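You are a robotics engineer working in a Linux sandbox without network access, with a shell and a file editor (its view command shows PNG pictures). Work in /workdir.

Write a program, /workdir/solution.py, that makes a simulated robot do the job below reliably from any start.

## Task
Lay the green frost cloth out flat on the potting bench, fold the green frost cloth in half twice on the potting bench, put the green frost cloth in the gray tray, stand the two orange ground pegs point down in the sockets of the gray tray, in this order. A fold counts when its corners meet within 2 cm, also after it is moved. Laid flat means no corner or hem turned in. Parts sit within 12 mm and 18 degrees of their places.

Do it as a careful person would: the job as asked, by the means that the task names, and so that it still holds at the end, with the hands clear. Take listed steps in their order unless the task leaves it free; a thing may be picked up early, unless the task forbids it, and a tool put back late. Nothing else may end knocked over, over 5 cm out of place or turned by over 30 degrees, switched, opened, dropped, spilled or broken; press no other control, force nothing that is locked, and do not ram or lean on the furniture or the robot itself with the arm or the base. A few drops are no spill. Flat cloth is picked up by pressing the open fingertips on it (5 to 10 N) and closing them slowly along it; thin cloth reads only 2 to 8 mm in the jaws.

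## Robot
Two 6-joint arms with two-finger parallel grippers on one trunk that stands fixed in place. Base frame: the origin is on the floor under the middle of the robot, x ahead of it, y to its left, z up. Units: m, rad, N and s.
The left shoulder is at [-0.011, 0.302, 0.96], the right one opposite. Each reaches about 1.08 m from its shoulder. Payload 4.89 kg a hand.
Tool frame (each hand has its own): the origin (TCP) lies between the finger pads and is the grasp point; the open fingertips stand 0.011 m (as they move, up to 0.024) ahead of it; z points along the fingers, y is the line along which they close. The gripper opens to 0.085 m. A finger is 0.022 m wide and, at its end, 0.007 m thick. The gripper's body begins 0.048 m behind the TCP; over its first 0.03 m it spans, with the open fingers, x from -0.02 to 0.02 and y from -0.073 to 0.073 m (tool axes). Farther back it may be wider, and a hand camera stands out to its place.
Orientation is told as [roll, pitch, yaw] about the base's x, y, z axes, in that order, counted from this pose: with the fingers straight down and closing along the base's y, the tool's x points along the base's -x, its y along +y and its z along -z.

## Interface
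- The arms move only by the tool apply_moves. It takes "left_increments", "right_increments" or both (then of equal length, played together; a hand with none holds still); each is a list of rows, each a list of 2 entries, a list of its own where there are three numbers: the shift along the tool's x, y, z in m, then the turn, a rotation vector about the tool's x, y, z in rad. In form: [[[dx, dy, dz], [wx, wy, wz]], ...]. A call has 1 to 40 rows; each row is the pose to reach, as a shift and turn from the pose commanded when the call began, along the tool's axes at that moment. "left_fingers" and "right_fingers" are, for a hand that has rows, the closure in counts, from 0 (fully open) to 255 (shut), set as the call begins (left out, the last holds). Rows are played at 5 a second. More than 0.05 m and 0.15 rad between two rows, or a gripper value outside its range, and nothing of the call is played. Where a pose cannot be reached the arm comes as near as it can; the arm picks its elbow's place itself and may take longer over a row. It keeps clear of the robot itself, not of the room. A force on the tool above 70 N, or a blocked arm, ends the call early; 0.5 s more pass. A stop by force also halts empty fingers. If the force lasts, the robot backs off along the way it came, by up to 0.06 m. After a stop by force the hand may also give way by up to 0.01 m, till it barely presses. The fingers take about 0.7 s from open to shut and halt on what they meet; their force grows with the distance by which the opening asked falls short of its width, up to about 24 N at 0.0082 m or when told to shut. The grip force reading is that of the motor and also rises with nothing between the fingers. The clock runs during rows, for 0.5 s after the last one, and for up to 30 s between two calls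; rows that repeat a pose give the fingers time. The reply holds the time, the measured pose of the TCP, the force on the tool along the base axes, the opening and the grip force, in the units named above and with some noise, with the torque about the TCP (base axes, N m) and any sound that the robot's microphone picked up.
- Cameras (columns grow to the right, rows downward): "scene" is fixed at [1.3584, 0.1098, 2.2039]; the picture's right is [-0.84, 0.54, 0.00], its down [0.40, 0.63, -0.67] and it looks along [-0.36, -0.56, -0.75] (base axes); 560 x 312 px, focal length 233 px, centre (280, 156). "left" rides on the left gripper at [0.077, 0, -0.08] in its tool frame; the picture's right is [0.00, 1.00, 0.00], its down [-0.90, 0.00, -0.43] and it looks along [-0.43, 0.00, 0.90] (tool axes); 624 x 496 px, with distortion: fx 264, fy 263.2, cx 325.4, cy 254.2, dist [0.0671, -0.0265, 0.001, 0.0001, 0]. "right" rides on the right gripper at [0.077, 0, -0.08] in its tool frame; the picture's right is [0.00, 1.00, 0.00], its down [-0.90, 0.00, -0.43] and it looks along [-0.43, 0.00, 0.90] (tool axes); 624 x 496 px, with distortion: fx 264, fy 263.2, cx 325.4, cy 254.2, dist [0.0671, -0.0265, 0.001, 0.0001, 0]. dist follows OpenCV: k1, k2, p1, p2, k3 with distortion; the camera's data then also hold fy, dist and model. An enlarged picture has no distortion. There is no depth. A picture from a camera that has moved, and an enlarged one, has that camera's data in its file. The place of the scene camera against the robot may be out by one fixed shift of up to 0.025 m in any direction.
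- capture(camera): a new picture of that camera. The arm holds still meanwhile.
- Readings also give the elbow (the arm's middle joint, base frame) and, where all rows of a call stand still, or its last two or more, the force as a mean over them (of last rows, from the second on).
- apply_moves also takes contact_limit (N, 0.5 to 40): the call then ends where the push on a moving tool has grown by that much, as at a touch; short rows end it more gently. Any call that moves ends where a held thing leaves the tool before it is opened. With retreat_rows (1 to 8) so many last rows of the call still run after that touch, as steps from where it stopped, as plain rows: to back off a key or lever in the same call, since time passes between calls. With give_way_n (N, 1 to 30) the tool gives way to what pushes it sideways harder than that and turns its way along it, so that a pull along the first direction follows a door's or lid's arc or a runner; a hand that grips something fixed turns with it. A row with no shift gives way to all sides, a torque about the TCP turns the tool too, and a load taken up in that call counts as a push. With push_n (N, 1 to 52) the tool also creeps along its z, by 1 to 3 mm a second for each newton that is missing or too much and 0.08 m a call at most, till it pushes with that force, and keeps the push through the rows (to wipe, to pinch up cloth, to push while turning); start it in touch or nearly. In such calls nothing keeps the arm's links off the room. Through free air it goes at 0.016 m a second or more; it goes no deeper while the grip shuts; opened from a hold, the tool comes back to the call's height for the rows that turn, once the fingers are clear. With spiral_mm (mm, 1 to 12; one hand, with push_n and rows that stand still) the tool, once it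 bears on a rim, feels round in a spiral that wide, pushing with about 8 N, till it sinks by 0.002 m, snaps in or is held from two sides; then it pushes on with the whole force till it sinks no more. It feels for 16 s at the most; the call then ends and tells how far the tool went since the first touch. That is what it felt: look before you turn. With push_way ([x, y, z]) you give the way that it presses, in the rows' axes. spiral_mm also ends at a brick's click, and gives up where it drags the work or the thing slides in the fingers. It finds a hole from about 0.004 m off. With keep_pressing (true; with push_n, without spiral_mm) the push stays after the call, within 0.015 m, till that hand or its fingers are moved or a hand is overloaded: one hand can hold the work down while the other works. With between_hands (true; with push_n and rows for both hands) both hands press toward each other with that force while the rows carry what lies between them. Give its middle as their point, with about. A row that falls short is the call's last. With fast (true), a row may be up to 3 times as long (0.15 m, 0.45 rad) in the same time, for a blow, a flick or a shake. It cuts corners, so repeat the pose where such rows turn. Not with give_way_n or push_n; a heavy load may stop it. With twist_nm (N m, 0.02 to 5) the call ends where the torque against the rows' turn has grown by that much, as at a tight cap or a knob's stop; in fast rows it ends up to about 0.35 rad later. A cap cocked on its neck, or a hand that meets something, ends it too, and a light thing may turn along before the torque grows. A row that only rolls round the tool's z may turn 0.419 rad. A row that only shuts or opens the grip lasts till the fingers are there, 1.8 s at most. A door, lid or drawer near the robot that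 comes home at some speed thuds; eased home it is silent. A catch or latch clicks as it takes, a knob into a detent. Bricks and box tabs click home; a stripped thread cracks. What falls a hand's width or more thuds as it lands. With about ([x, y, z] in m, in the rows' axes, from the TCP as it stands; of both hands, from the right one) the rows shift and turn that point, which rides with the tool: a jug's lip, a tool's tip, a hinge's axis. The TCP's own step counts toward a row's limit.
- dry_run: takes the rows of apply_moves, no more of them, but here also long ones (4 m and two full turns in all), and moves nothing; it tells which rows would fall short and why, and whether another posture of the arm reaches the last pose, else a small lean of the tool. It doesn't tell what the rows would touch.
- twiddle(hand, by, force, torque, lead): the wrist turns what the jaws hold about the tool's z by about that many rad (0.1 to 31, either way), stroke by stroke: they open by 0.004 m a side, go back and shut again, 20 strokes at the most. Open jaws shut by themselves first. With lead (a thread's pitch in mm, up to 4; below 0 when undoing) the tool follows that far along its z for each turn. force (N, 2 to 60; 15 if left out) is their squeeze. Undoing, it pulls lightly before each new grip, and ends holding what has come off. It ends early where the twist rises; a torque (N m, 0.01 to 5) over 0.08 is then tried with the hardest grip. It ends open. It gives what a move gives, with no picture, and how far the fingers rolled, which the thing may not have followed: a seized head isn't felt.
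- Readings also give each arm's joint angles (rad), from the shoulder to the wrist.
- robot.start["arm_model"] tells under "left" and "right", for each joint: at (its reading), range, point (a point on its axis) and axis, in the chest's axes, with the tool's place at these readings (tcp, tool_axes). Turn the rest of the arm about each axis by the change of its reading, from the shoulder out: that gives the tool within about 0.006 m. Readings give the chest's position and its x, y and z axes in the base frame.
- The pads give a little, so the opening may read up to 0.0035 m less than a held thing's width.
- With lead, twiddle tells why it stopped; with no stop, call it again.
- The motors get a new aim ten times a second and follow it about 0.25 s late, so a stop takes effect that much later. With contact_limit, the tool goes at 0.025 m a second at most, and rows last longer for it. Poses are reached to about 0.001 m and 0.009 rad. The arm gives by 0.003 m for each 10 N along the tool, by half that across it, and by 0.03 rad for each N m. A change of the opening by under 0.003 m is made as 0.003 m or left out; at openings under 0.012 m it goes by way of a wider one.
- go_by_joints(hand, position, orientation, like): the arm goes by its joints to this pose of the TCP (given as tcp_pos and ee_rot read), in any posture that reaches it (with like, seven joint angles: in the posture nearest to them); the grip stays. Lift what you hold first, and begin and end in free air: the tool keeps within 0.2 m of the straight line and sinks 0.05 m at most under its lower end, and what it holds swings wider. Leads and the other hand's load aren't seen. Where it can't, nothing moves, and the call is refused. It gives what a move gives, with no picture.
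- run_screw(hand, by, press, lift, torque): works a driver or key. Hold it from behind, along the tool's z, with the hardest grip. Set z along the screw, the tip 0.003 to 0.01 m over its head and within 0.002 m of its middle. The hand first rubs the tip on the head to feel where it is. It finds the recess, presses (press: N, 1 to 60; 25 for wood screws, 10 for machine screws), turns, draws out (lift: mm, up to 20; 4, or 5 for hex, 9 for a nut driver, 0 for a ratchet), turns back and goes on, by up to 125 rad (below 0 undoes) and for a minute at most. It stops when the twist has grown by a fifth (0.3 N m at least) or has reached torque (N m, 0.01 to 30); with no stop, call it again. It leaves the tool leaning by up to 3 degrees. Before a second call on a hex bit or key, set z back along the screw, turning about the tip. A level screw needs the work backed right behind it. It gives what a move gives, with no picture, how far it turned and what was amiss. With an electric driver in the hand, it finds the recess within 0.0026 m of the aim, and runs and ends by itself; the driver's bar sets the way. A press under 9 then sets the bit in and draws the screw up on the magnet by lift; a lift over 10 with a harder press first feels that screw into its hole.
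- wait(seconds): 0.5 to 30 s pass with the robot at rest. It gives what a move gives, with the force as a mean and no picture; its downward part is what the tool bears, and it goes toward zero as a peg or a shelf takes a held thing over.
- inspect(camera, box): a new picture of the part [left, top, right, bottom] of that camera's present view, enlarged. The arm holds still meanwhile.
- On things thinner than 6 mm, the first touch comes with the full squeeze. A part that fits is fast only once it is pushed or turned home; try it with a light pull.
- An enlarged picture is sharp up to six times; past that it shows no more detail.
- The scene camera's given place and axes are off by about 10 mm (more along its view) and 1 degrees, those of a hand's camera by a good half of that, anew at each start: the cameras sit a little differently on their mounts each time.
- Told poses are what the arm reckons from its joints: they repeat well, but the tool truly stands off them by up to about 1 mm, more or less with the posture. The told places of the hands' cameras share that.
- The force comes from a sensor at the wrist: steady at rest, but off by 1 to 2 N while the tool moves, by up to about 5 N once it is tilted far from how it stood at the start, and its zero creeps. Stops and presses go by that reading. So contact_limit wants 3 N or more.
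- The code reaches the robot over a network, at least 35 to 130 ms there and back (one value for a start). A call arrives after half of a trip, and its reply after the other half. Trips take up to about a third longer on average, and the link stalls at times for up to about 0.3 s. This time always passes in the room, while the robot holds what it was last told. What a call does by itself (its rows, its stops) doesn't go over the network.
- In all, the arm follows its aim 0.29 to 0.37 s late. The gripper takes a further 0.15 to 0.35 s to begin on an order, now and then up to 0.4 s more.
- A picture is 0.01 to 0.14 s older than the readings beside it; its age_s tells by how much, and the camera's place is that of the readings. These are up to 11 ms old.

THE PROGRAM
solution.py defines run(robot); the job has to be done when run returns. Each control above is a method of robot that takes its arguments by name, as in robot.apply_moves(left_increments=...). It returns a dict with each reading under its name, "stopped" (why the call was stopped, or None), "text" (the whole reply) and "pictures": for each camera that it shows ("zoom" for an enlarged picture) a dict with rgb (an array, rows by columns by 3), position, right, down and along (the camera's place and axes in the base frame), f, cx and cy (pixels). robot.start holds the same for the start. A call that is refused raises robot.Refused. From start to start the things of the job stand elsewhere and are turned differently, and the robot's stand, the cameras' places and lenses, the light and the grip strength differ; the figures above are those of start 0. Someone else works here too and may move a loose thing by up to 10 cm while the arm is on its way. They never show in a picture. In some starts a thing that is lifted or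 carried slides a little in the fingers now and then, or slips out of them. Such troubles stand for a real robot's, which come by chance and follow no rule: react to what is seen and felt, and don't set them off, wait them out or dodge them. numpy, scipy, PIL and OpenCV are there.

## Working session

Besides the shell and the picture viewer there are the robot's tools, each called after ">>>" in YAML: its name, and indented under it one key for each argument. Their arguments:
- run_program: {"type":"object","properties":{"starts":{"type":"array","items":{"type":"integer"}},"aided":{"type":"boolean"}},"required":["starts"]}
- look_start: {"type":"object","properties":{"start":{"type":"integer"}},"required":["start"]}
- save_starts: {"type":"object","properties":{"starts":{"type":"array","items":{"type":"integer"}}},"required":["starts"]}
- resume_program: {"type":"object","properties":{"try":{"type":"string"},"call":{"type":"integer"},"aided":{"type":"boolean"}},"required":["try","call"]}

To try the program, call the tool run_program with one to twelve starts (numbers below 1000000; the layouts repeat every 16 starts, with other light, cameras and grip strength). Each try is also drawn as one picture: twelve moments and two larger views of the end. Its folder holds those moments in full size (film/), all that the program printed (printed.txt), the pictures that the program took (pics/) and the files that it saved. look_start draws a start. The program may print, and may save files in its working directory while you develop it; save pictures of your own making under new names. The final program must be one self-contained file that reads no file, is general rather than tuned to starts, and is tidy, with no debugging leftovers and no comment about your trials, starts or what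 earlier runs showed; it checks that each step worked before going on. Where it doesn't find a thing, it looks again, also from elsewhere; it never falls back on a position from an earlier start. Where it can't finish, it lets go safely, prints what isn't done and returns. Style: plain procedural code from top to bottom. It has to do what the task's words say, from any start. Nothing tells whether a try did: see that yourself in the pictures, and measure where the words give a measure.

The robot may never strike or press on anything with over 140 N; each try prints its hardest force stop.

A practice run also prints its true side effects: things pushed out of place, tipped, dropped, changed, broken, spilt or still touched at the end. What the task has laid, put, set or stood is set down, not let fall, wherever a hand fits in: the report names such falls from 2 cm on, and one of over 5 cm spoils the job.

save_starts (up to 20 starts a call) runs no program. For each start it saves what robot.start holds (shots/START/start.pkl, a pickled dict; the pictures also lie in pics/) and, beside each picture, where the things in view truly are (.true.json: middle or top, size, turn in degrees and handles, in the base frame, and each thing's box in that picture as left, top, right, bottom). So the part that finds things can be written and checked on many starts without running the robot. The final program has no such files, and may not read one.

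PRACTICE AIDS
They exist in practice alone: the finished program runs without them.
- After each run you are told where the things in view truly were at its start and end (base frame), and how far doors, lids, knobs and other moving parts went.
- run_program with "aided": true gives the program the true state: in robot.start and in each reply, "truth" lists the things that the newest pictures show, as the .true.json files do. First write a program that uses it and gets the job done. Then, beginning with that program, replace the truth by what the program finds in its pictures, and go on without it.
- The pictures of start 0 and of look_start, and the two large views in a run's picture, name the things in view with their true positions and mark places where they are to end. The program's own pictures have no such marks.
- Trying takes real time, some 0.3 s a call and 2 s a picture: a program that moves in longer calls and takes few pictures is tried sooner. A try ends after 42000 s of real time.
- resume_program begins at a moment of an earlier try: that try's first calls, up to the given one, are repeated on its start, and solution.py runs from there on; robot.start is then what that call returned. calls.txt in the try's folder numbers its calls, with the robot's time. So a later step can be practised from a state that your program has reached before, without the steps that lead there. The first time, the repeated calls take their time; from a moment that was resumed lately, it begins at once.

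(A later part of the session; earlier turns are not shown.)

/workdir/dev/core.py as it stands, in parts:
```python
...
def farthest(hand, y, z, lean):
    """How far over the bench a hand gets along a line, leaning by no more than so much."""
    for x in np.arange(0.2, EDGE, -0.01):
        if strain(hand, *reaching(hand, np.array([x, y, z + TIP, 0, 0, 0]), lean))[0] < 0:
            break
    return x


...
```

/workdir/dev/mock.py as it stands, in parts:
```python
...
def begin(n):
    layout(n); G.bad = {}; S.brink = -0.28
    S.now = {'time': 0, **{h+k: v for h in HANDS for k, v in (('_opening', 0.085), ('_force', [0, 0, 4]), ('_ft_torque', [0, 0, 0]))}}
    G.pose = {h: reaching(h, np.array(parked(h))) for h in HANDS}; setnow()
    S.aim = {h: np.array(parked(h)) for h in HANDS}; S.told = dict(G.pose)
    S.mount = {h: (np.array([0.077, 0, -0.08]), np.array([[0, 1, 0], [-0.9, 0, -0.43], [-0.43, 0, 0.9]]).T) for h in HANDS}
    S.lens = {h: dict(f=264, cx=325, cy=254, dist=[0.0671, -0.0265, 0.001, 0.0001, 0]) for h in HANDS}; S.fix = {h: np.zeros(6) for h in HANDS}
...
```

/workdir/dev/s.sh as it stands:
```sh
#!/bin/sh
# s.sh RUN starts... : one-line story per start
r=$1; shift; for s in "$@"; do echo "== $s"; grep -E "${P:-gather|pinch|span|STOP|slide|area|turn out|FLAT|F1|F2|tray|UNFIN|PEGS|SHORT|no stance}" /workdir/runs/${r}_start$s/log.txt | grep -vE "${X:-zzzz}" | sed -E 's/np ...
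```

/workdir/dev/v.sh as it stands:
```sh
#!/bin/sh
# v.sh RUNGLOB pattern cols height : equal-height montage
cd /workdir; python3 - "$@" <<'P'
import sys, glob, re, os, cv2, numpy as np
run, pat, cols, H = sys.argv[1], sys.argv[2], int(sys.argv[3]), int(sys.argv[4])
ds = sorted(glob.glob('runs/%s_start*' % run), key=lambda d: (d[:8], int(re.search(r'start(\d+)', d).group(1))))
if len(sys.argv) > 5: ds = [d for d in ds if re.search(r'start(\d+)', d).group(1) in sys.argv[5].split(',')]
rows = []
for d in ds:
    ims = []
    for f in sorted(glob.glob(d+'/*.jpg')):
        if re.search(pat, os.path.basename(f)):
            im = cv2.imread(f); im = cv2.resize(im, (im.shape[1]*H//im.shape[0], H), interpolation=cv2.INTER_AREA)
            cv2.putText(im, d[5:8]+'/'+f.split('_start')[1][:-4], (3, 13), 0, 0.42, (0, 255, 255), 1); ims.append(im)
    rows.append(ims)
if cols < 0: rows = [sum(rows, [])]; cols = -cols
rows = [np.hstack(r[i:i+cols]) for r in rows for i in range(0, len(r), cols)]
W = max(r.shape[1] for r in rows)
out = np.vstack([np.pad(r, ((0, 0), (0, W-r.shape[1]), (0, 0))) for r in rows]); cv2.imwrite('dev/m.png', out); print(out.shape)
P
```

View /workdir/dev/m.png

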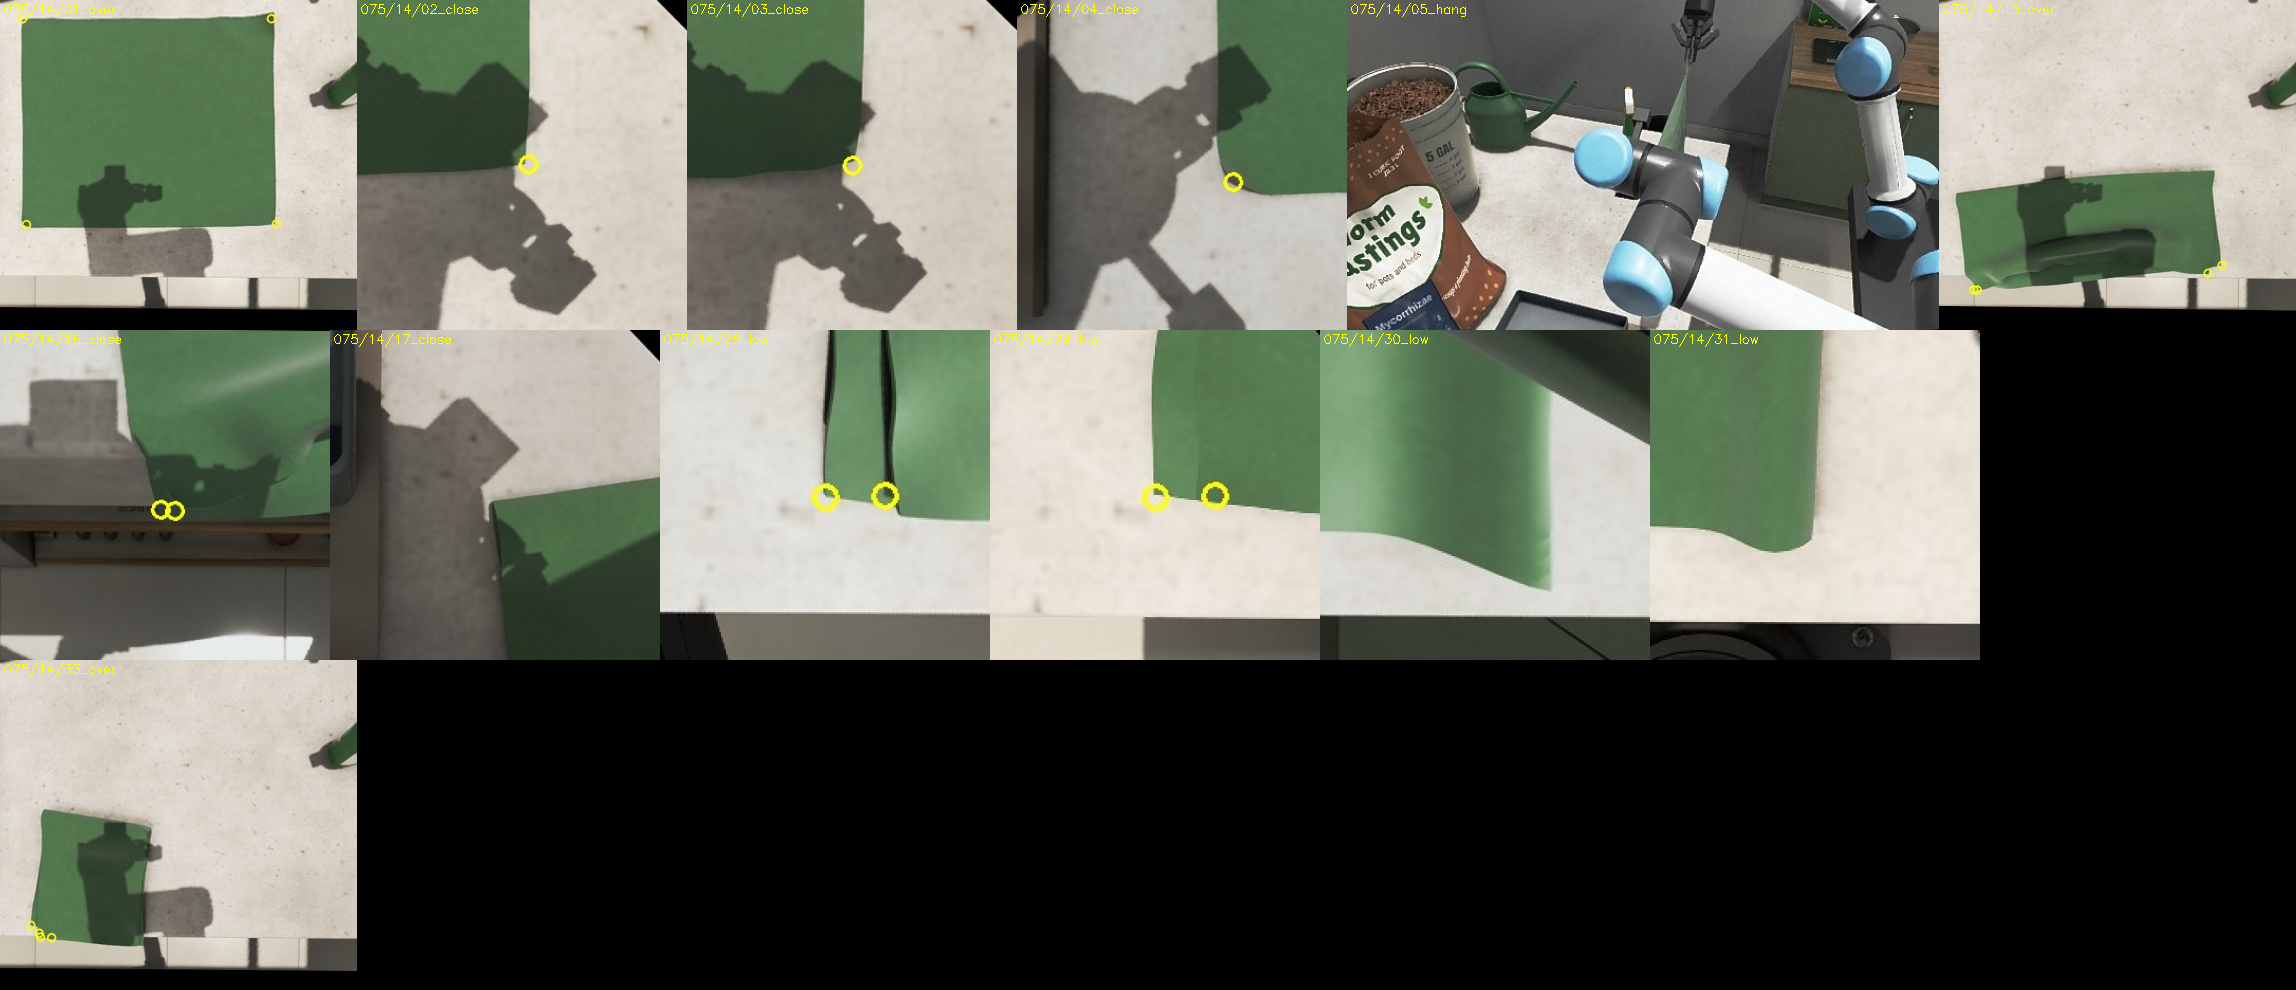

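```bash
cd /workdir
X='F1|F2|tray' dev/s.sh 071 0 1 7 9 11
```

```text
== 0
;5 A.20;13 R .24 k2 63;73 A.31;81 R .37 k1 101;106 (L hand): lost;106 L 0.0 k2 46;117 L .24 k2 25;133 SPAN 0.396;155 R .24 k3 8;167 SPAN 0.241;187 A.30;196 R .2 k2 7;228 L 0.0 k0 42;238 L .2 k0 41;260 SPAN 0.557;283 R .31 k1 24;294 R .24 k3 37;306 SPAN 0.422;325 A.50;334 R .2 k2 21;344 (L hand): lost;344 L 0.0 k1 30;359 L .24 k1 15;373 SPAN 0.420;394 A.87 gaps [7,15,5,2] dent;13 T 0.89;403 plough;405 A.88 gaps [8,2,6,2] dent;7 T 0.9;412 slide;416 A.95 gaps [4,0,7,20] dent;15 T 0.95;422 slide;426 A.94 gaps [4,1,8,20] dent;20 T 0.93;432 slide;436 A.95 gaps [5,0,11,19] dent;14 T 0.96;444 plough;447 A.95 gaps [5,1,11,11] dent;9 T 0.96;458 plough;461 A.95 gaps [5,1,11,11] dent;10 T 0.96;461 UNFINISHED slow
== 1
;4 A.27;13 R .21 k3 24;43 (L hand): lost;43 L 0.0 k1 44;54 L .21 k1 29;73 SPAN 0.559;96 R .23 k2 47;106 SPAN 0.356;125 A.33;133 R .23 k3 69;152 no stance L None;176 no stance L None;186 A.29;195 (R hand): FORCE;195 R .27 k0 111;221 L .23 k3 30;233 SPAN 0.416;254 R .17 k3 12;264 R .17 k3 11;283 SPAN 0.359;301 A.30;310 R 0.0 k0 34;320 (R hand): FORCE;320 R .17 k0 10;331 R 0.0 k0 34;340 (R hand): FORCE;340 R .21 k0 8;373 (L hand): lost;373 L 0.0 k2 26;383 L .21 k2 26;409 SPAN 0.575;431 R .17 k3 13;441 R .21 k3 6;456 SPAN 0.329;475 A.41;475 UNFINISHED slow
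== 7
;5 A.22;14 R .24 k2 67;44 (L hand): lost;44 L 0.0 k0 25;55 L .2 k0 20;72 SPAN 0.507;94 R .2 k1 24;115 SPAN 0.333;133 A.61;142 R .15 k2 22;152 R .2 k2 9;161 L .2 k3 56;174 SPAN 0.256;211 A.18;225 R .29 k3 48;284 L .2 k1 25;303 SPAN 0.508;326 R .44 k0 50;337 R .24 k0 48;350 SPAN 0.320;369 A.37;378 (R hand): lost;378 R 0.0 k3 41;389 R .33 k3 26;399 L .15 k2 19;409 L .2 k2 6;425 SPAN 0.345;450 R .15 k1 6;460 R .15 k1 4;476 SPAN 0.417;495 A.78;495 UNFINISHED slow
== 9
;4 A.21;15 R .22 k3 41;44 L .3 k1 27;60 SPAN 0.515;86 R .15 k2 17;96 R .19 k2 8;108 SPAN 0.391;127 A.45;135 (R hand): FORCE;135 R 0.0 k3 58;138 A.45;148 (R hand): lost;148 R .22 k1 34;206 A.26;217 R .22 k1 26;250 L .19 k3 25;270 SPAN 0.498;295 R .15 k2 24;305 R .15 k2 23;316 SPAN 0.334;337 A.41;350 (R hand): lost;350 R 0.0 k3 62;352 A.40;367 R .3 k2 81;398 L .15 k0 44;411 L .15 k0 42;422 SPAN 0.332;446 R .19 k3 39;461 SPAN 0.247;480 A.23;480 UNFINISHED slow
== 11
;4 A.17;14 R .15 k2 64;25 R .19 k2 71;55 L 0.0 k0 25;66 (L hand): FORCE;66 L .33 k0 26;79 SPAN 0.482;102 R .19 k1 24;119 SPAN 0.239;138 A.61;145 slide;149 A.63;156 slide;160 A.63;169 R .15 k2 23;179 R .19 k2 6;210 L .19 k0 24;232 SPAN 0.562;255 R .19 k1 23;269 SPAN 0.324;288 A.69;297 R .15 k2 21;308 R .19 k2 5;318 L .19 k3 22;328 SPAN 0.337;354 R .15 k0 15;365 R .19 k0 5;378 SPAN 0.419;396 A.79;405 R .22 k1 18;416 L .15 k2 22;426 L .19 k2 5;436 SPAN 0.407;458 A.98 gaps [5,8,20,4] dent;17 T 0.98;458 UNFINISHED slow
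```

```bash
cd /workdir; X='F1|F2|tray' dev/s.sh 071 2 3 5 8 10 14 15 | sed -E 's/FLAT.*/FLAT/'; cat dev/mock.py | head -100; cat dev/mock2.py
```

```text
== 2
;4 A.21;13 R .19 k2 66;41 L .19 k0 14;57 SPAN 0.516;78 R .19 k1 23;90 SPAN 0.318;108 A.68;117 R .12 k2 23;126 R .17 k2 15;136 L .17 k3 16;145 L .17 k3 15;157 SPAN 0.355;181 (R hand): lost;181 R 0.0 k0 43;195 (R hand): lost;195 R 0.0 k0 42;207 R .24 k0 38;218 SPAN 0.415;236 A.67;245 R .19 k1 25;254 L .17 k2 24;263 L .17 k2 16;276 SPAN 0.420;297 A.96 gaps [1,6,30,5] dent;21 T 0.97;305 plough;308 A.98 gaps [1,7,4,5] dent;12 T 0.98;308 FLAT
== 3
;5 A.22;13 R .16 k0 50;28 R .26 k0 38;56 L .13 k2 25;65 L .16 k2 16;83 SPAN 0.506;105 R .16 k1 16;114 R .16 k1 13;127 SPAN 0.433;144 A.83 gaps [1,4,0,2] dent;12 T 0.83;153 R .13 k0 23;163 R .19 k0 6;173 L .16 k3 19;183 L .16 k3 16;195 SPAN 0.427;216 A.97 gaps [1,2,11,2] dent;11 T 0.97;216 FLAT
== 5
;5 A.18;13 R .24 k2 66;40 L .12 k0 27;51 L .16 k0 26;68 SPAN 0.502;90 R .16 k1 18;100 R .16 k1 15;113 SPAN 0.351;132 A.70;141 R .16 k1 21;151 R .24 k1 12;183 L .2 k3 24;203 SPAN 0.544;226 R .16 k0 21;236 R .2 k0 4;248 SPAN 0.415;267 A.79;276 R .24 k1 11;286 (L hand): lost;286 L 0.0 k2 38;296 L .16 k2 21;306 L .16 k2 12;316 SPAN 0.413;338 A.96 gaps [8,10,18,2] dent;15 T 0.96;349 plough;352 area 1.00 gaps [8,6,6,1] dent;10 T 1.0;352 FLAT
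== 8
;4 A.21;13 R .19 k3 24;43 L .19 k1 25;64 SPAN 0.569;87 R .12 k2 23;97 R .15 k2 9;107 SPAN 0.408;125 A.74;134 R .19 k3 15;143 L .15 k0 23;153 L .15 k0 22;168 SPAN 0.433;189 A.99 gaps [9,1,18,6] dent;14 T 1.0;198 plough;200 area 1.00 gaps [10,0,6,6] dent;9 T 1.0;200 FLAT
== 10
;4 A.25;13 R .29 k0 39;38 L .16 k2 23;48 L .2 k2 8;64 SPAN 0.476;85 R .2 k1 48;98 SPAN 0.342;116 A.31;124 R .16 k0 12;134 R .2 k0 4;163 L .12 k2 23;173 L .2 k2 6;191 SPAN 0.556;213 R .16 k1 12;223 R .16 k1 4;235 SPAN 0.409;253 A.77;262 R .16 k0 24;272 R .16 k0 25;282 L .23 k3 12;295 SPAN 0.421;315 A.99 gaps [5,11,17,5] dent;12 T 0.99;324 plough;327 A.99 gaps [6,12,7,4] dent;10 T 0.99;338 plough;342 A.99 gaps [6,6,6,5] dent;10 T 0.99;342 FLAT
== 14
;5 A.16;14 R .19 k3 66;43 L .19 k1 24;61 SPAN 0.508;84 R .15 k2 22;95 R .15 k2 15;105 SPAN 0.418;124 A.79;131 slide;134 A.78;144 R .19 k3 34;154 L .15 k0 17;163 L .19 k0 11;178 SPAN 0.430;199 A.99 gaps [6,5,24,4] dent;17 T 0.99;210 plough;214 area 1.00 gaps [6,6,3,4] dent;5 T 1.0;214 FLAT
== 15
;5 A.21;14 R .15 k3 25;25 R .15 k3 23;56 L .15 k1 24;66 L .15 k1 24;88 SPAN 0.572;112 R .15 k2 22;122 R .15 k2 13;134 SPAN 0.408;152 A.79;162 R .22 k3 16;172 L .15 k0 20;182 L .15 k0 12;192 SPAN 0.410;214 A.97 gaps [5,9,30,2] dent;22 T 0.96;223 plough;226 A.98 gaps [6,9,10,2] dent;7 T 0.98;226 FLAT
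import sys, inspect, time
exec(open('/workdir/dev/kin.py').read().split("def skeleton")[0])
for f in 'flat fold pegs'.split(): exec(open('/workdir/dev/%s.py' % f).read())
scene2 = shown = scene = pairs = spread_of = keep = lambda *a, **k: None
look = lambda *a: None
near = inhand = lambda h: ''
D = SimpleNamespace(truth=None)
G = SimpleNamespace(poly=None, pose={}, spans=[], bad={}, polys=[])
def setnow():
    for h in HANDS:
        p, a = G.pose[h]
        S.now[h+'_tcp_pos'] = S.origin + S.axes @ p; S.now[h+'_ee_rot'] = Rotation.from_matrix(S.axes @ a @ DOWN).as_euler('xyz')
def flag(kind, v):
    st = [f.function for f in inspect.stack(0)[2:8] if f.function not in ('move', 'act', 'check', 'carry', '<module>', 'flag', 'rise', 'grip')][:2]
    k = (kind, '<'.join(st))
    if v > 0 and v > G.bad.get(k, (0,))[0]: G.bad[k] = (round(float(v), 3), [G.pose[h][0].round(2).tolist() for h in HANDS])
def check():
    sk = {h: skeleton(h, *G.pose[h]) for h in HANDS}
    flag('arms', 0.18 - cdist(*sk.values()).min())
    for h in HANDS:
        p, a = G.pose[h]; flag('strain ' + h, strain(h, p, a)[0] - 0.003)
        b = arm_span(h, p, a)[1]; side = np.array([*along(b+np.pi/2), 0]); ax = unit(np.cross(a[:, 2], side))
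        flag('j5 ' + h, abs(a[:, 2] @ side) - 0.97)
        j6 = np.arctan2(a[:, 1] @ ax, a[:, 1] @ np.cross(ax, a[:, 2]))
        flag('j6 ' + h, abs(j6) - 2.95)
        body = np.vstack([sk[h][20:70], [p - t*a[:, 2] for t in (0.05, 0.1, 0.15)], p + a @ [0.077, 0, -0.08]])
        flag('bottle ' + h, 0.1 - cdist(body, [[0.056, -0.785, z] for z in (0.05, 0.1, 0.15, 0.19)]).min())
        flag('spout ' + h, 0.08 - cdist(body, [[0.23, -0.76, 0.26], [0.3, -0.7, 0.2]]).min())
        over = (body[:, 1] > -0.165) & (body[:, 1] < 0.165) & (np.abs(body[:, 0]) < 0.2)
        if over.any(): flag('tray ' + h, 0.095 - body[over, 2].min())
        flag('low ' + h, 0.04 - body[body[:, 0] > S.brink - 0.04, 2].min(initial=1))
        w = S.now[h + '_opening']; kn = [p + a @ [x, s * (0.032 + w / 2), z] for x in (-0.02, 0.02) for s in (1, -1) for z in (-0.048, -0.078)]
        for nm, pts, r in (('beam ', body, 0.05), ('beamk ', np.array(kn), 0.0)):
            B = S.origin + pts @ S.axes.T; flag(nm + h, np.minimum(0.18 + r - B[:, 0], 0.8 + r - B[:, 2])[np.abs(B[:, 1]) < 0.55 + r].max(initial=0))
        flag('knuckle ' + h, max(min(k[0] - S.brink, 0.015 - k[2]) for k in kn))
def act(name, **args):
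    S.now['stopped'] = None; S.now['text'] = ''
    if name == 'apply_moves':
        start = dict(G.pose); hs = [h for h in HANDS if h+'_increments' in args]; n = len(args[hs[0]+'_increments'])
        for h in hs:
            if h+'_fingers' in args: S.now[h+'_opening'] = max(0.006 if D.__dict__.get('thick') else 0.002, 0.0853*(1-args[h+'_fingers']/255))
        for i in range(n):
            for h in hs:
                d, w = args[h+'_increments'][i]; p, a = start[h]; new = p + a @ d, a @ Rotation.from_rotvec(w).as_matrix()
                k = 3 if args.get('fast') else 1; assert np.linalg.norm(new[0]-G.pose[h][0]) < 0.0501*k and Rotation.from_matrix(G.pose[h][1].T @ new[1]).magnitude() < 0.1501*k
                G.pose[h] = new
            check(); S.now['time'] += 0.2
            T = {h: G.pose[h][0] + TIP*G.pose[h][1][:, 2] for h in HANDS}
            if 'contact_limit' in args and ((T[hs[0]][2] < 0 and T[hs[0]][0] > S.brink + 0.002) or (len(hs) == 2 and np.linalg.norm(T['left']-T['right']) > G.spans[0])):
                S.now['stopped'] = 'touch'
                if len(hs) == 2: G.spans.pop(0)
                break
        S.now['time'] += 0.7; setnow()
    return S.now
def zoom(hand, middle, half, height=0.002, cell=0.001, lowest=0):
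    ticks = np.arange(-half, half, cell); x, y = np.meshgrid(middle[0]+ticks, middle[1]+ticks)
    rgb = np.full((*x.shape, 3), 180, np.uint8); c = np.array(middle[:2]) - half
    if G.polys and half > 0.3: G.poly = G.polys.pop(0)
    if half == 0.16 and G.pulls: G.pulls -= 1; cv2.fillPoly(rgb, [((np.array(rect(-0.3, -0.15, -0.22, -0.3))-c)/cell).round().astype(np.int32)], (60, 120, 70))
    cv2.fillPoly(rgb, [((np.array(G.poly)-c)/cell).round().astype(np.int32)], (60, 120, 70))
    return SimpleNamespace(rgb=rgb, shown=np.ones(x.shape, bool), corner=c, cell=cell, x=x, y=y)
def rect(x0, x1, y0, y1): return [(x0, y0), (x0, y1), (x1, y1), (x1, y0)]
finger_loads = lambda *a: (4.5, 4.5)
def find_tray():
    move(left=[eye_pose("left", (-0.2, 0, 0.32), 0.0, 0.0)], fingers=0); return SimpleNamespace(middle=np.zeros(2), yaw=0.0)
def begin(n):
    layout(n); G.bad = {}; S.brink = -0.28
    S.now = {'time': 0, **{h+k: v for h in HANDS for k, v in (('_opening', 0.085), ('_force', [0, 0, 4]), ('_ft_torque', [0, 0, 0]))}}
    G.pose = {h: reaching(h, np.array(parked(h))) for h in HANDS}; setnow()
    S.aim = {h: np.array(parked(h)) for h in HANDS}; S.told = dict(G.pose)
    S.mount = {h: (np.array([0.077, 0, -0.08]), np.array([[0, 1, 0], [-0.9, 0, -0.43], [-0.43, 0, 0.9]]).T) for h in HANDS}
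    S.lens = {h: dict(f=264, cx=325, cy=254, dist=[0.0671, -0.0265, 0.001, 0.0001, 0]) for h in HANDS}; S.fix = {h: np.zeros(6) for h in HANDS}
def report(n, *a):
    print(n, 't %.0f' % S.now['time'], *a)
    for k, v in G.bad.items(): print('    ', *k, *v)
if __name__ == '__main__':
  for n in map(int, sys.argv[1:]):
    begin(n); r = []; D.thick = 0
    G.poly = rect(-0.2, -0.05, -0.3, -0.55); r.append(pick_corner('right', corners_of(overview())[0]))
    G.poly = [(-0.235, -0.25), (-0.19, -0.35), (-0.1, -0.35), (-0.12, -0.23)]; G.pulls = 4; r.append(take_tail())
    S.turn = {h: np.pi/2 for h in HANDS}; G.spans = [0.55, 0.34]
    G.polys = [[(-0.264, -0.21), (-0.264, -0.73), (-0.06, -0.39)]]; spread(PLUMB, 0.6); clear_hands()
    G.poly = rect(-0.22, 0.1, -0.21, -0.58); r.append(take_hem(near_hem(overview()))); sl = 0.0
    xt = min(farthest('left', SIDE-0.02, LONG, 1.6), farthest('right', SIDE, 0.0, 0.2) + 0.045, 0.1) - 0.045; r.append(round(xt, 2))
    G.spans = [0.355, 0.435]; G.polys = [rect(-0.264, xt, -0.21, -0.58)]; spread(sl, 0.4); r.append(dict(S.turn)); clear_hands()
    G.poly = rect(-0.22, 0.1, -0.19, -0.64); take_hem(near_hem(overview())); G.spans = [0.435]; spread(sl, 0.48); clear_hands()
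    e = min(FAR, farthest("left", SIDE, 0.01, 0.65))
    G.poly = rect(-0.264, min(e, 0.09), -0.19, -0.64); r.append(tidy_up(overview(), []))
    G.poly = [(-0.264, -0.19), (-0.264, -0.64), (0.1, -0.64), (0.09, -0.19)]; r.append(tidy_up(overview(), []))
    for p, i in (((0.125, -0.205), (-1, -1)), ((0.125, -0.63), (-1, 1)), ((-0.22, -0.205), (1, -1)), ((-0.22, -0.63), (1, 1))):
        c = SimpleNamespace(place=np.array(p), inward=unit(i)); r.append(bool(usable(c)) and turn_out(c))
    G.poly = rect(-0.23, 0.144, -0.19, -0.643); line = overview(); r.append(lies_flat(line)); G.spans = [0.435]; r.append(first_fold(line))
    D.thick = 1; G.poly = rect(-0.22, -0.035, -0.19, -0.643); second_fold(overview())
    G.poly = rect(-0.22, -0.035, -0.24, -0.47); into_tray(overview())
    park('right'); move(left=[(-0.2, -0.2, 0.3, 0, 0, 0)], fingers=255); clear_hands()
    report(n, r)
exec(open('/workdir/dev/mock.py').read().split("if __name__")[0])
snap = lambda h: {'rgb': 0}
fold0 = fold
def fold(span, length, width, c, skew, reach):
    a, h = along(skew - np.pi / 2) * width, along(skew) * length / 2
    G.poly = [c, c + h, c + h + a, c + a]; return fold0(span, length, width, c, skew, reach)
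for n in map(int, sys.argv[1:]):
    begin(n); D.thick = 0; r = []
    note = lambda *a: r.append(' '.join(map(str, a))) if re.search('no stance|unseen|scoop$' + '|by' * (len(sys.argv) < 4), str(a[0])) else None
    import re
    G.poly = rect(-0.22, 0.154, -0.18, -0.633); line = overview(); G.bad = {}; G.spans = [0.425]; r.append(first_fold(line))
    line = overview(); G.spans = [0.16]; r.append(second_fold(line))
    r.append(into_tray(overview()))
    report(n, re.sub(r' +', ' ', str(r)))
```

```bash
cd /workdir; for s in 1 9 11; do grep -B1 -A1 "force on the tool" runs/071_start$s/log.txt | cut -c1-170; done; ls runs/071_start1 | grep -v jpg; grep -c . runs/071_start1/calls.txt; dev/v.sh 071 'over' -8 280 1,9
```

```text
  186 area 0.29
  195   STOP stopped in row 1 (right hand): the force on the tool passed its limit at 88 N (the readings are from after the
  195    pinch right 0.016 0.0027 k0 111
--
  310    pinch right 0.016 0.0 k0 34
  320   STOP stopped in row 1 (right hand): the force on the tool passed its limit at 105 N (the readings are from after th
  320    pinch right 0.021 0.0017 k0 10
  331    pinch right 0.015 0.0 k0 34
  340   STOP stopped in row 1 (right hand): the force on the tool passed its limit at 84 N (the readings are from after the
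  340    pinch right 0.02 0.0021 k0 8
  127 area 0.45
  135   STOP stopped in row 1 (right hand): the force on the tool passed its limit at 102 N (the readings are from after th
  135    pinch right 0.035 0.0 k3 58
   55    pinch left 0.016 0.0 k0 25
   66   STOP stopped in row 1 (left hand): the force on the tool passed its limit at 78 N (the readings are from after the 
   66    pinch left 0.021 0.0033 k0 26
calls.txt
film
film.png
log.txt
pics
printed.txt
solution.py
250
(840, 2424, 3)
```

View /workdir/dev/m.png

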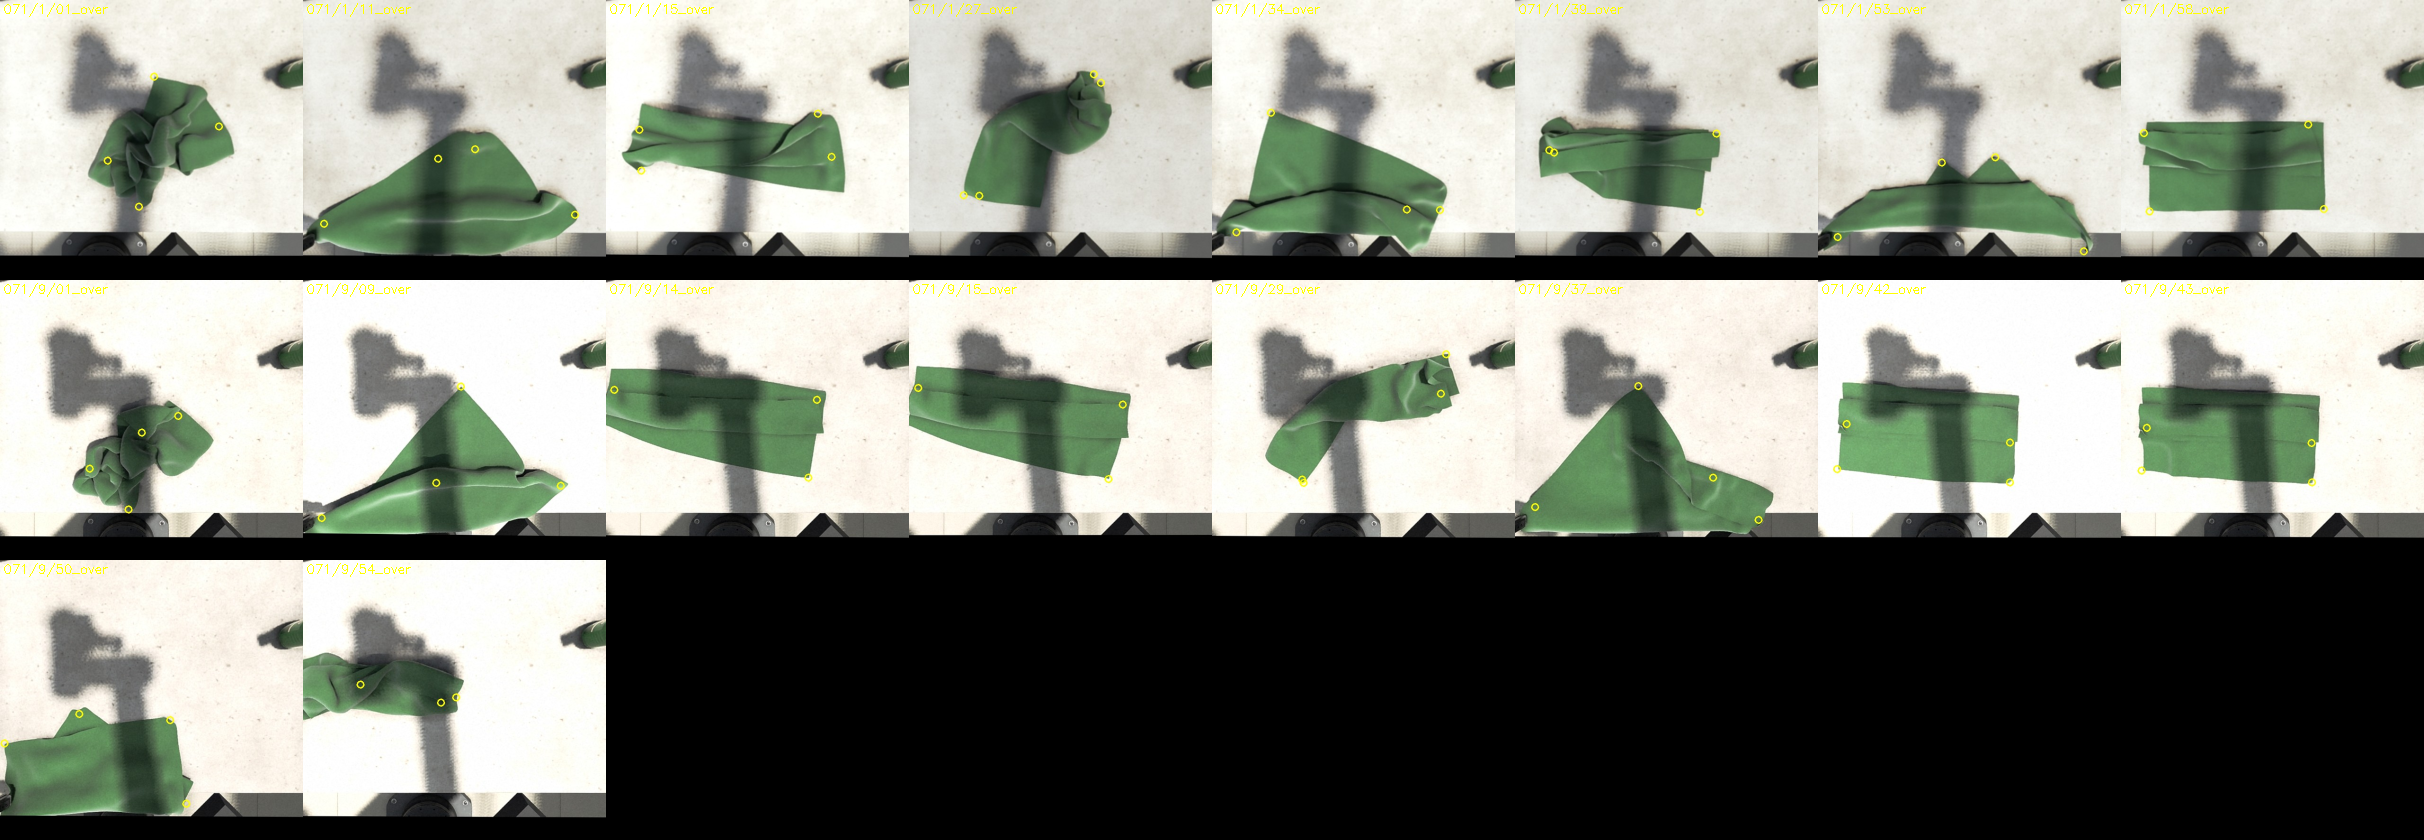

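```bash
cd /workdir; cat > /tmp/r.py <<'E'
exec(open('/workdir/dev/mock.py').read().split("if __name__")[0])
for n in (0,1,9,5):
    begin(n)
    for y in (-0.21,-0.25,-0.28):
        print(n, y, [[round(farthest('left', y, z, l),2) for l in (0.4,0.8,1.2)] for z in (0.02,0.12,0.2,0.28,0.35)])
E
python3 /tmp/r.py | sed 's/np.float64//g; s/[()]//g'; cat dev/pegs.py; dev/v.sh 071 'hang' -4 330 1,9,11 >/dev/null
```

```text
0 -0.21 [[-0.07, 0.02, 0.04], [-0.09, 0.01, 0.05], [-0.12, -0.0, 0.05], [-0.16, -0.03, 0.04], [-0.21, -0.06, 0.02]]
0 -0.25 [[-0.11, -0.02, 0.01], [-0.13, -0.02, 0.02], [-0.16, -0.04, 0.02], [-0.21, -0.06, -0.0], [-0.26, -0.1, -0.02]]
0 -0.28 [[-0.14, -0.04, -0.02], [-0.16, -0.05, -0.01], [-0.2, -0.07, -0.01], [-0.25, -0.09, -0.02], [-0.26, -0.13, -0.04]]
1 -0.21 [[-0.11, -0.04, -0.03], [-0.13, -0.05, -0.02], [-0.15, -0.06, -0.02], [-0.18, -0.08, -0.03], [-0.22, -0.11, -0.04]]
1 -0.25 [[-0.13, -0.06, -0.04], [-0.14, -0.06, -0.03], [-0.17, -0.07, -0.03], [-0.2, -0.1, -0.04], [-0.24, -0.12, -0.06]]
1 -0.28 [[-0.14, -0.07, -0.05], [-0.16, -0.07, -0.04], [-0.18, -0.08, -0.04], [-0.21, -0.11, -0.05], [-0.25, -0.13, -0.07]]
9 -0.21 [[-0.09, -0.02, -0.0], [-0.1, -0.02, -0.0], [-0.13, -0.04, -0.0], [-0.16, -0.06, -0.01], [-0.19, -0.08, -0.02]]
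9 -0.25 [[-0.1, -0.03, -0.01], [-0.11, -0.03, -0.0], [-0.13, -0.05, -0.0], [-0.17, -0.07, -0.01], [-0.2, -0.09, -0.03]]
9 -0.28 [[-0.11, -0.04, -0.02], [-0.12, -0.04, -0.01], [-0.14, -0.05, -0.01], [-0.17, -0.07, -0.02], [-0.21, -0.1, -0.04]]
5 -0.21 [[0.05, 0.12, 0.14], [0.03, 0.12, 0.15], [0.01, 0.11, 0.15], [-0.02, 0.08, 0.14], [-0.06, 0.06, 0.12]]
5 -0.25 [[0.03, 0.1, 0.12], [0.01, 0.1, 0.13], [-0.01, 0.09, 0.13], [-0.05, 0.06, 0.12], [-0.09, 0.04, 0.1]]
5 -0.28 [[0.01, 0.09, 0.11], [-0.0, 0.08, 0.12], [-0.03, 0.07, 0.12], [-0.06, 0.05, 0.11], [-0.11, 0.02, 0.09]]


# -------------------------------------------------------------------- pegs

PEG = 0.096


def neck_of(peg):
    return peg.place - (PEG / 2 - 0.033) * peg.way


def peg_grip(hand, peg, height, slant=0.6, skew=0.0):
    """The pose that takes a lying peg just under its head, the fingers slanting toward its point."""
    bearing = bearing_to(hand, peg.place)
    yaw = bearing + np.clip(wrap(heading(-peg.way) + skew - bearing), -2.7, 2.7)
    return standing(neck_of(peg), height, 0.014, yaw, -slant, 0.0)


def draw_clear(hand, peg, tray):
    """If a peg lies too near the tray for the fingers, draw it away; True if so."""
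    turn = np.array([along(tray.yaw), along(tray.yaw + np.pi / 2)])
    neck = turn @ (neck_of(peg) - tray.middle)
    away = neck - np.clip(neck, (-0.143, -0.122), (0.143, 0.122))
    lack = (0.07 if away[0] < 0 else 0.045) - np.linalg.norm(away)
    if lack < 0 or not away.any():
        return False
    way = unit(away) @ turn
    slide(hand, neck_of(peg), (lack + 0.014) * way, along(heading(way) + np.pi / 2), 0.035)
    return True


def pick_peg(hand, peg, tray):
    """Look at a peg from close by and grip it; tells how it slants in the tool, or None."""
    above = eye_pose(hand, (*peg.place, 0.24), peg_grip(hand, peg, 0.0)[3], -0.25)
    move(**{hand: [lift(hand, 0.15), above]}, fingers=counts(0.036), settle=1)
    view = zoom(hand, peg.place, 0.08, 0.025, 0.0006)
    shown('peg', view)
    peg = min(pegs_in(view), key=lambda p: np.linalg.norm(p.place - peg.place), default=None)
    if peg is None or draw_clear(hand, peg, tray):
        return None
    stances = [(slant, skew) for skew in (0.0, 0.2, -0.2, 0.4, -0.4, 0.55, -0.55) for slant in (0.6, 0.5, 0.75)]
    stance = next((s for s in stances if within_reach(hand, peg_grip(hand, peg, 0.01, *s))
                   and can_go(hand, *(peg_grip(hand, peg, z, *s) for z in (0.09, 0.01)))), None)
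    if stance is None:
        note('peg no stance', hand, peg.place.round(3), peg.way.round(2))
        return None
    move(**{hand: [peg_grip(hand, peg, z, *stance) for z in (0.09, 0.06)]})
    move(**{hand: [peg_grip(hand, peg, -0.01, *stance)]}, step=0.01, options={"contact_limit": 4})
    level = tool(hand)[0][2] - peg_grip(hand, peg, 0.0, *stance)[2]
    rise(hand, [0.0025, 0.0025])
    if level < 0.021:
        grip([hand], 255)
    note('peg grip', hand, stance, peg.place.round(3), peg.way.round(2), 'level %.4f' % level, S.now[hand + "_opening"])
    held = 0.008 < S.now[hand + "_opening"] < 0.018
    rise(hand, [0.0] * 3 * (not held) + [0.01, 0.04, 0.08], **{hand + "_fingers": 255 if held else counts(0.036)})
    return stance[0] if holds(hand) else None


def peg_point(slant):
    """Where the point of a peg that is held at a slant is, in the tool's axes."""
    return np.array([-0.007, 0, 0.021]) + 0.071 * np.array([np.cos(slant), 0, np.sin(slant)])


def peg_upright(socket, height, yaw, slant):
    """The pose that has the held peg upright, its point at a height over a socket."""
    return (*(np.array([*socket, height]) - attitude(yaw, np.pi / 2 - slant) @ peg_point(slant)), yaw, np.pi / 2 - slant, 0.0)


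def slant_seen(hand, slant):
    """The held peg's slant as the hand's camera shows it, which differs if it has slid round in the fingers."""
    place, axes = tool(hand)
    slants = np.arange(slant - 0.4, 1.7, 0.01)
    points = place + np.array([[peg_point(s) + [0, y, 0] for y in np.linspace(-0.003, 0.003, 7)] for s in slants]) @ axes.T
    picture = snap(hand); keep('hand', picture['rgb'])
    rgb = cv2.remap(np.ascontiguousarray(picture["rgb"]), project(picture, S.fix[hand], points).astype(np.float32), None, cv2.INTER_LINEAR)
    orange = orange_of(SimpleNamespace(rgb=rgb, shown=1)).max(1)
    seen = slants[np.argmax(orange > max(0.45, (orange[:5].mean() + orange.max()) / 2))]
    note('slant', slant, seen)
    return seen - np.clip(seen - slant, -0.06, 0.06)


def seat_peg(hand, slant, socket):
    """Bring the held peg upright over a socket, lower it till it rests there and let it go."""
    yaws = np.arange(-3, 17) / 10
    spans = np.array([arm_span(hand, np.array(p[:3]), attitude(*p[3:]))[0] for p in (peg_upright(socket, 0.0, y, slant) for y in yaws)])
    yaw = yaws[np.argmin(np.abs(yaws) + 100 * np.maximum(0, np.abs(spans - 0.53) - 0.24))]
    move(**{hand: [lift(hand, 0.2), peg_upright(socket, RIM + 0.08, yaw, slant)]})
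    for _ in range(3):
        move(**{hand: [peg_upright(socket, RIM + 0.03, yaw, slant)]}, settle=1)
        if not holds(hand):
            return
        slant = slant_seen(hand, slant)
        rings = [(merit - 3 * np.linalg.norm(place - socket), *place) for place, merit in rings_in(zoom(hand, socket, 0.06, RIM, 0.0006))
                 if merit > 0.75]
        note('ring', yaw, rings and (np.array(max(rings)[1:]) - socket).round(4))
        socket = np.array(max(rings)[1:]) if rings else socket
        move(**{hand: [peg_upright(socket, RIM + 0.02, yaw, slant)]})
        move(**{hand: [peg_upright(socket, 0.0, yaw, slant)]}, step=0.01, options={"contact_limit": 4})
        place, axes = tool(hand)
        note('seated', (place + axes @ peg_point(slant)).round(4), S.now[hand + "_opening"])
        if (place + axes @ peg_point(slant))[2] < RIM - 0.025:
            break
    grip([hand], counts(0.045))
    move(**{hand: [(*(place - 0.05 * axes[:, 2]),), (None, None, 0.22, None, 0.3)]})


def look_at_kit(sockets, wide):
    """The sockets that are still empty, and the pegs that lie about."""
    park("right")
    middle = np.mean(sockets, axis=0)
    eye, half = ((middle[0] - 0.07, middle[1] - 0.1, 0.55), 0.45) if wide else ((middle[0] - 0.1, middle[1], 0.36), 0.24)
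    move(left=[lift("left", 0.2), eye_pose("left", eye, 0.0, -0.1)], fingers=0, settle=1)
    picture = enlarged("left", middle, half, 0.025)
    heads = [orange_of(top_view(picture, S.fix["left"], socket, 0.016, 0.1, 0.001)) for socket in sockets]
    view = top_view(picture, S.fix["left"], middle, half, 0.025, 0.001); shown('kit', view)
    note('heads', [(head > 0.5).mean().round(2) for head in heads])
    return [socket for socket, head in zip(sockets, heads) if (head > 0.5).mean() < 0.12], pegs_in(view)


def hands_for(peg):
    """The hands that may take a peg, the one that does so with more ease first."""
    def hardship(hand):
        poses = [peg_grip(hand, peg, height) for height in (0.0, 0.15)]
        return (max(arm_span(hand, np.array(pose[:3]), attitude(*pose[3:]))[0] for pose in poses) - 0.77
                + any(clearance({hand: pose, other(hand): parked(other(hand))}) < 0.2 for pose in poses))

    hands = sorted(HANDS, key=lambda hand: max(hardship(hand), 0))
    return hands[:1 + (hardship(hands[1]) < 0.06)]


def stand_pegs():
    park("right")
    tray, pegs, misses = find_tray(), True, 0
    for _ in range(14):
        empty, pegs = look_at_kit(tray.sockets, wide=not pegs)
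        if not empty:
            return
        if pegs:
            peg = sorted(pegs, key=lambda p: -p.place[1])[misses // 4 % len(pegs)]
            hand = (hands_for(peg) * 2)[misses // 2 % 2]
            park(other(hand))
            slant = pick_peg(hand, peg, tray)
            misses = 0 if slant else misses + 1
            if slant:
                seat_peg(hand, slant, empty[0])
    raise Unfinished("the pegs do not both stand in the sockets")
```

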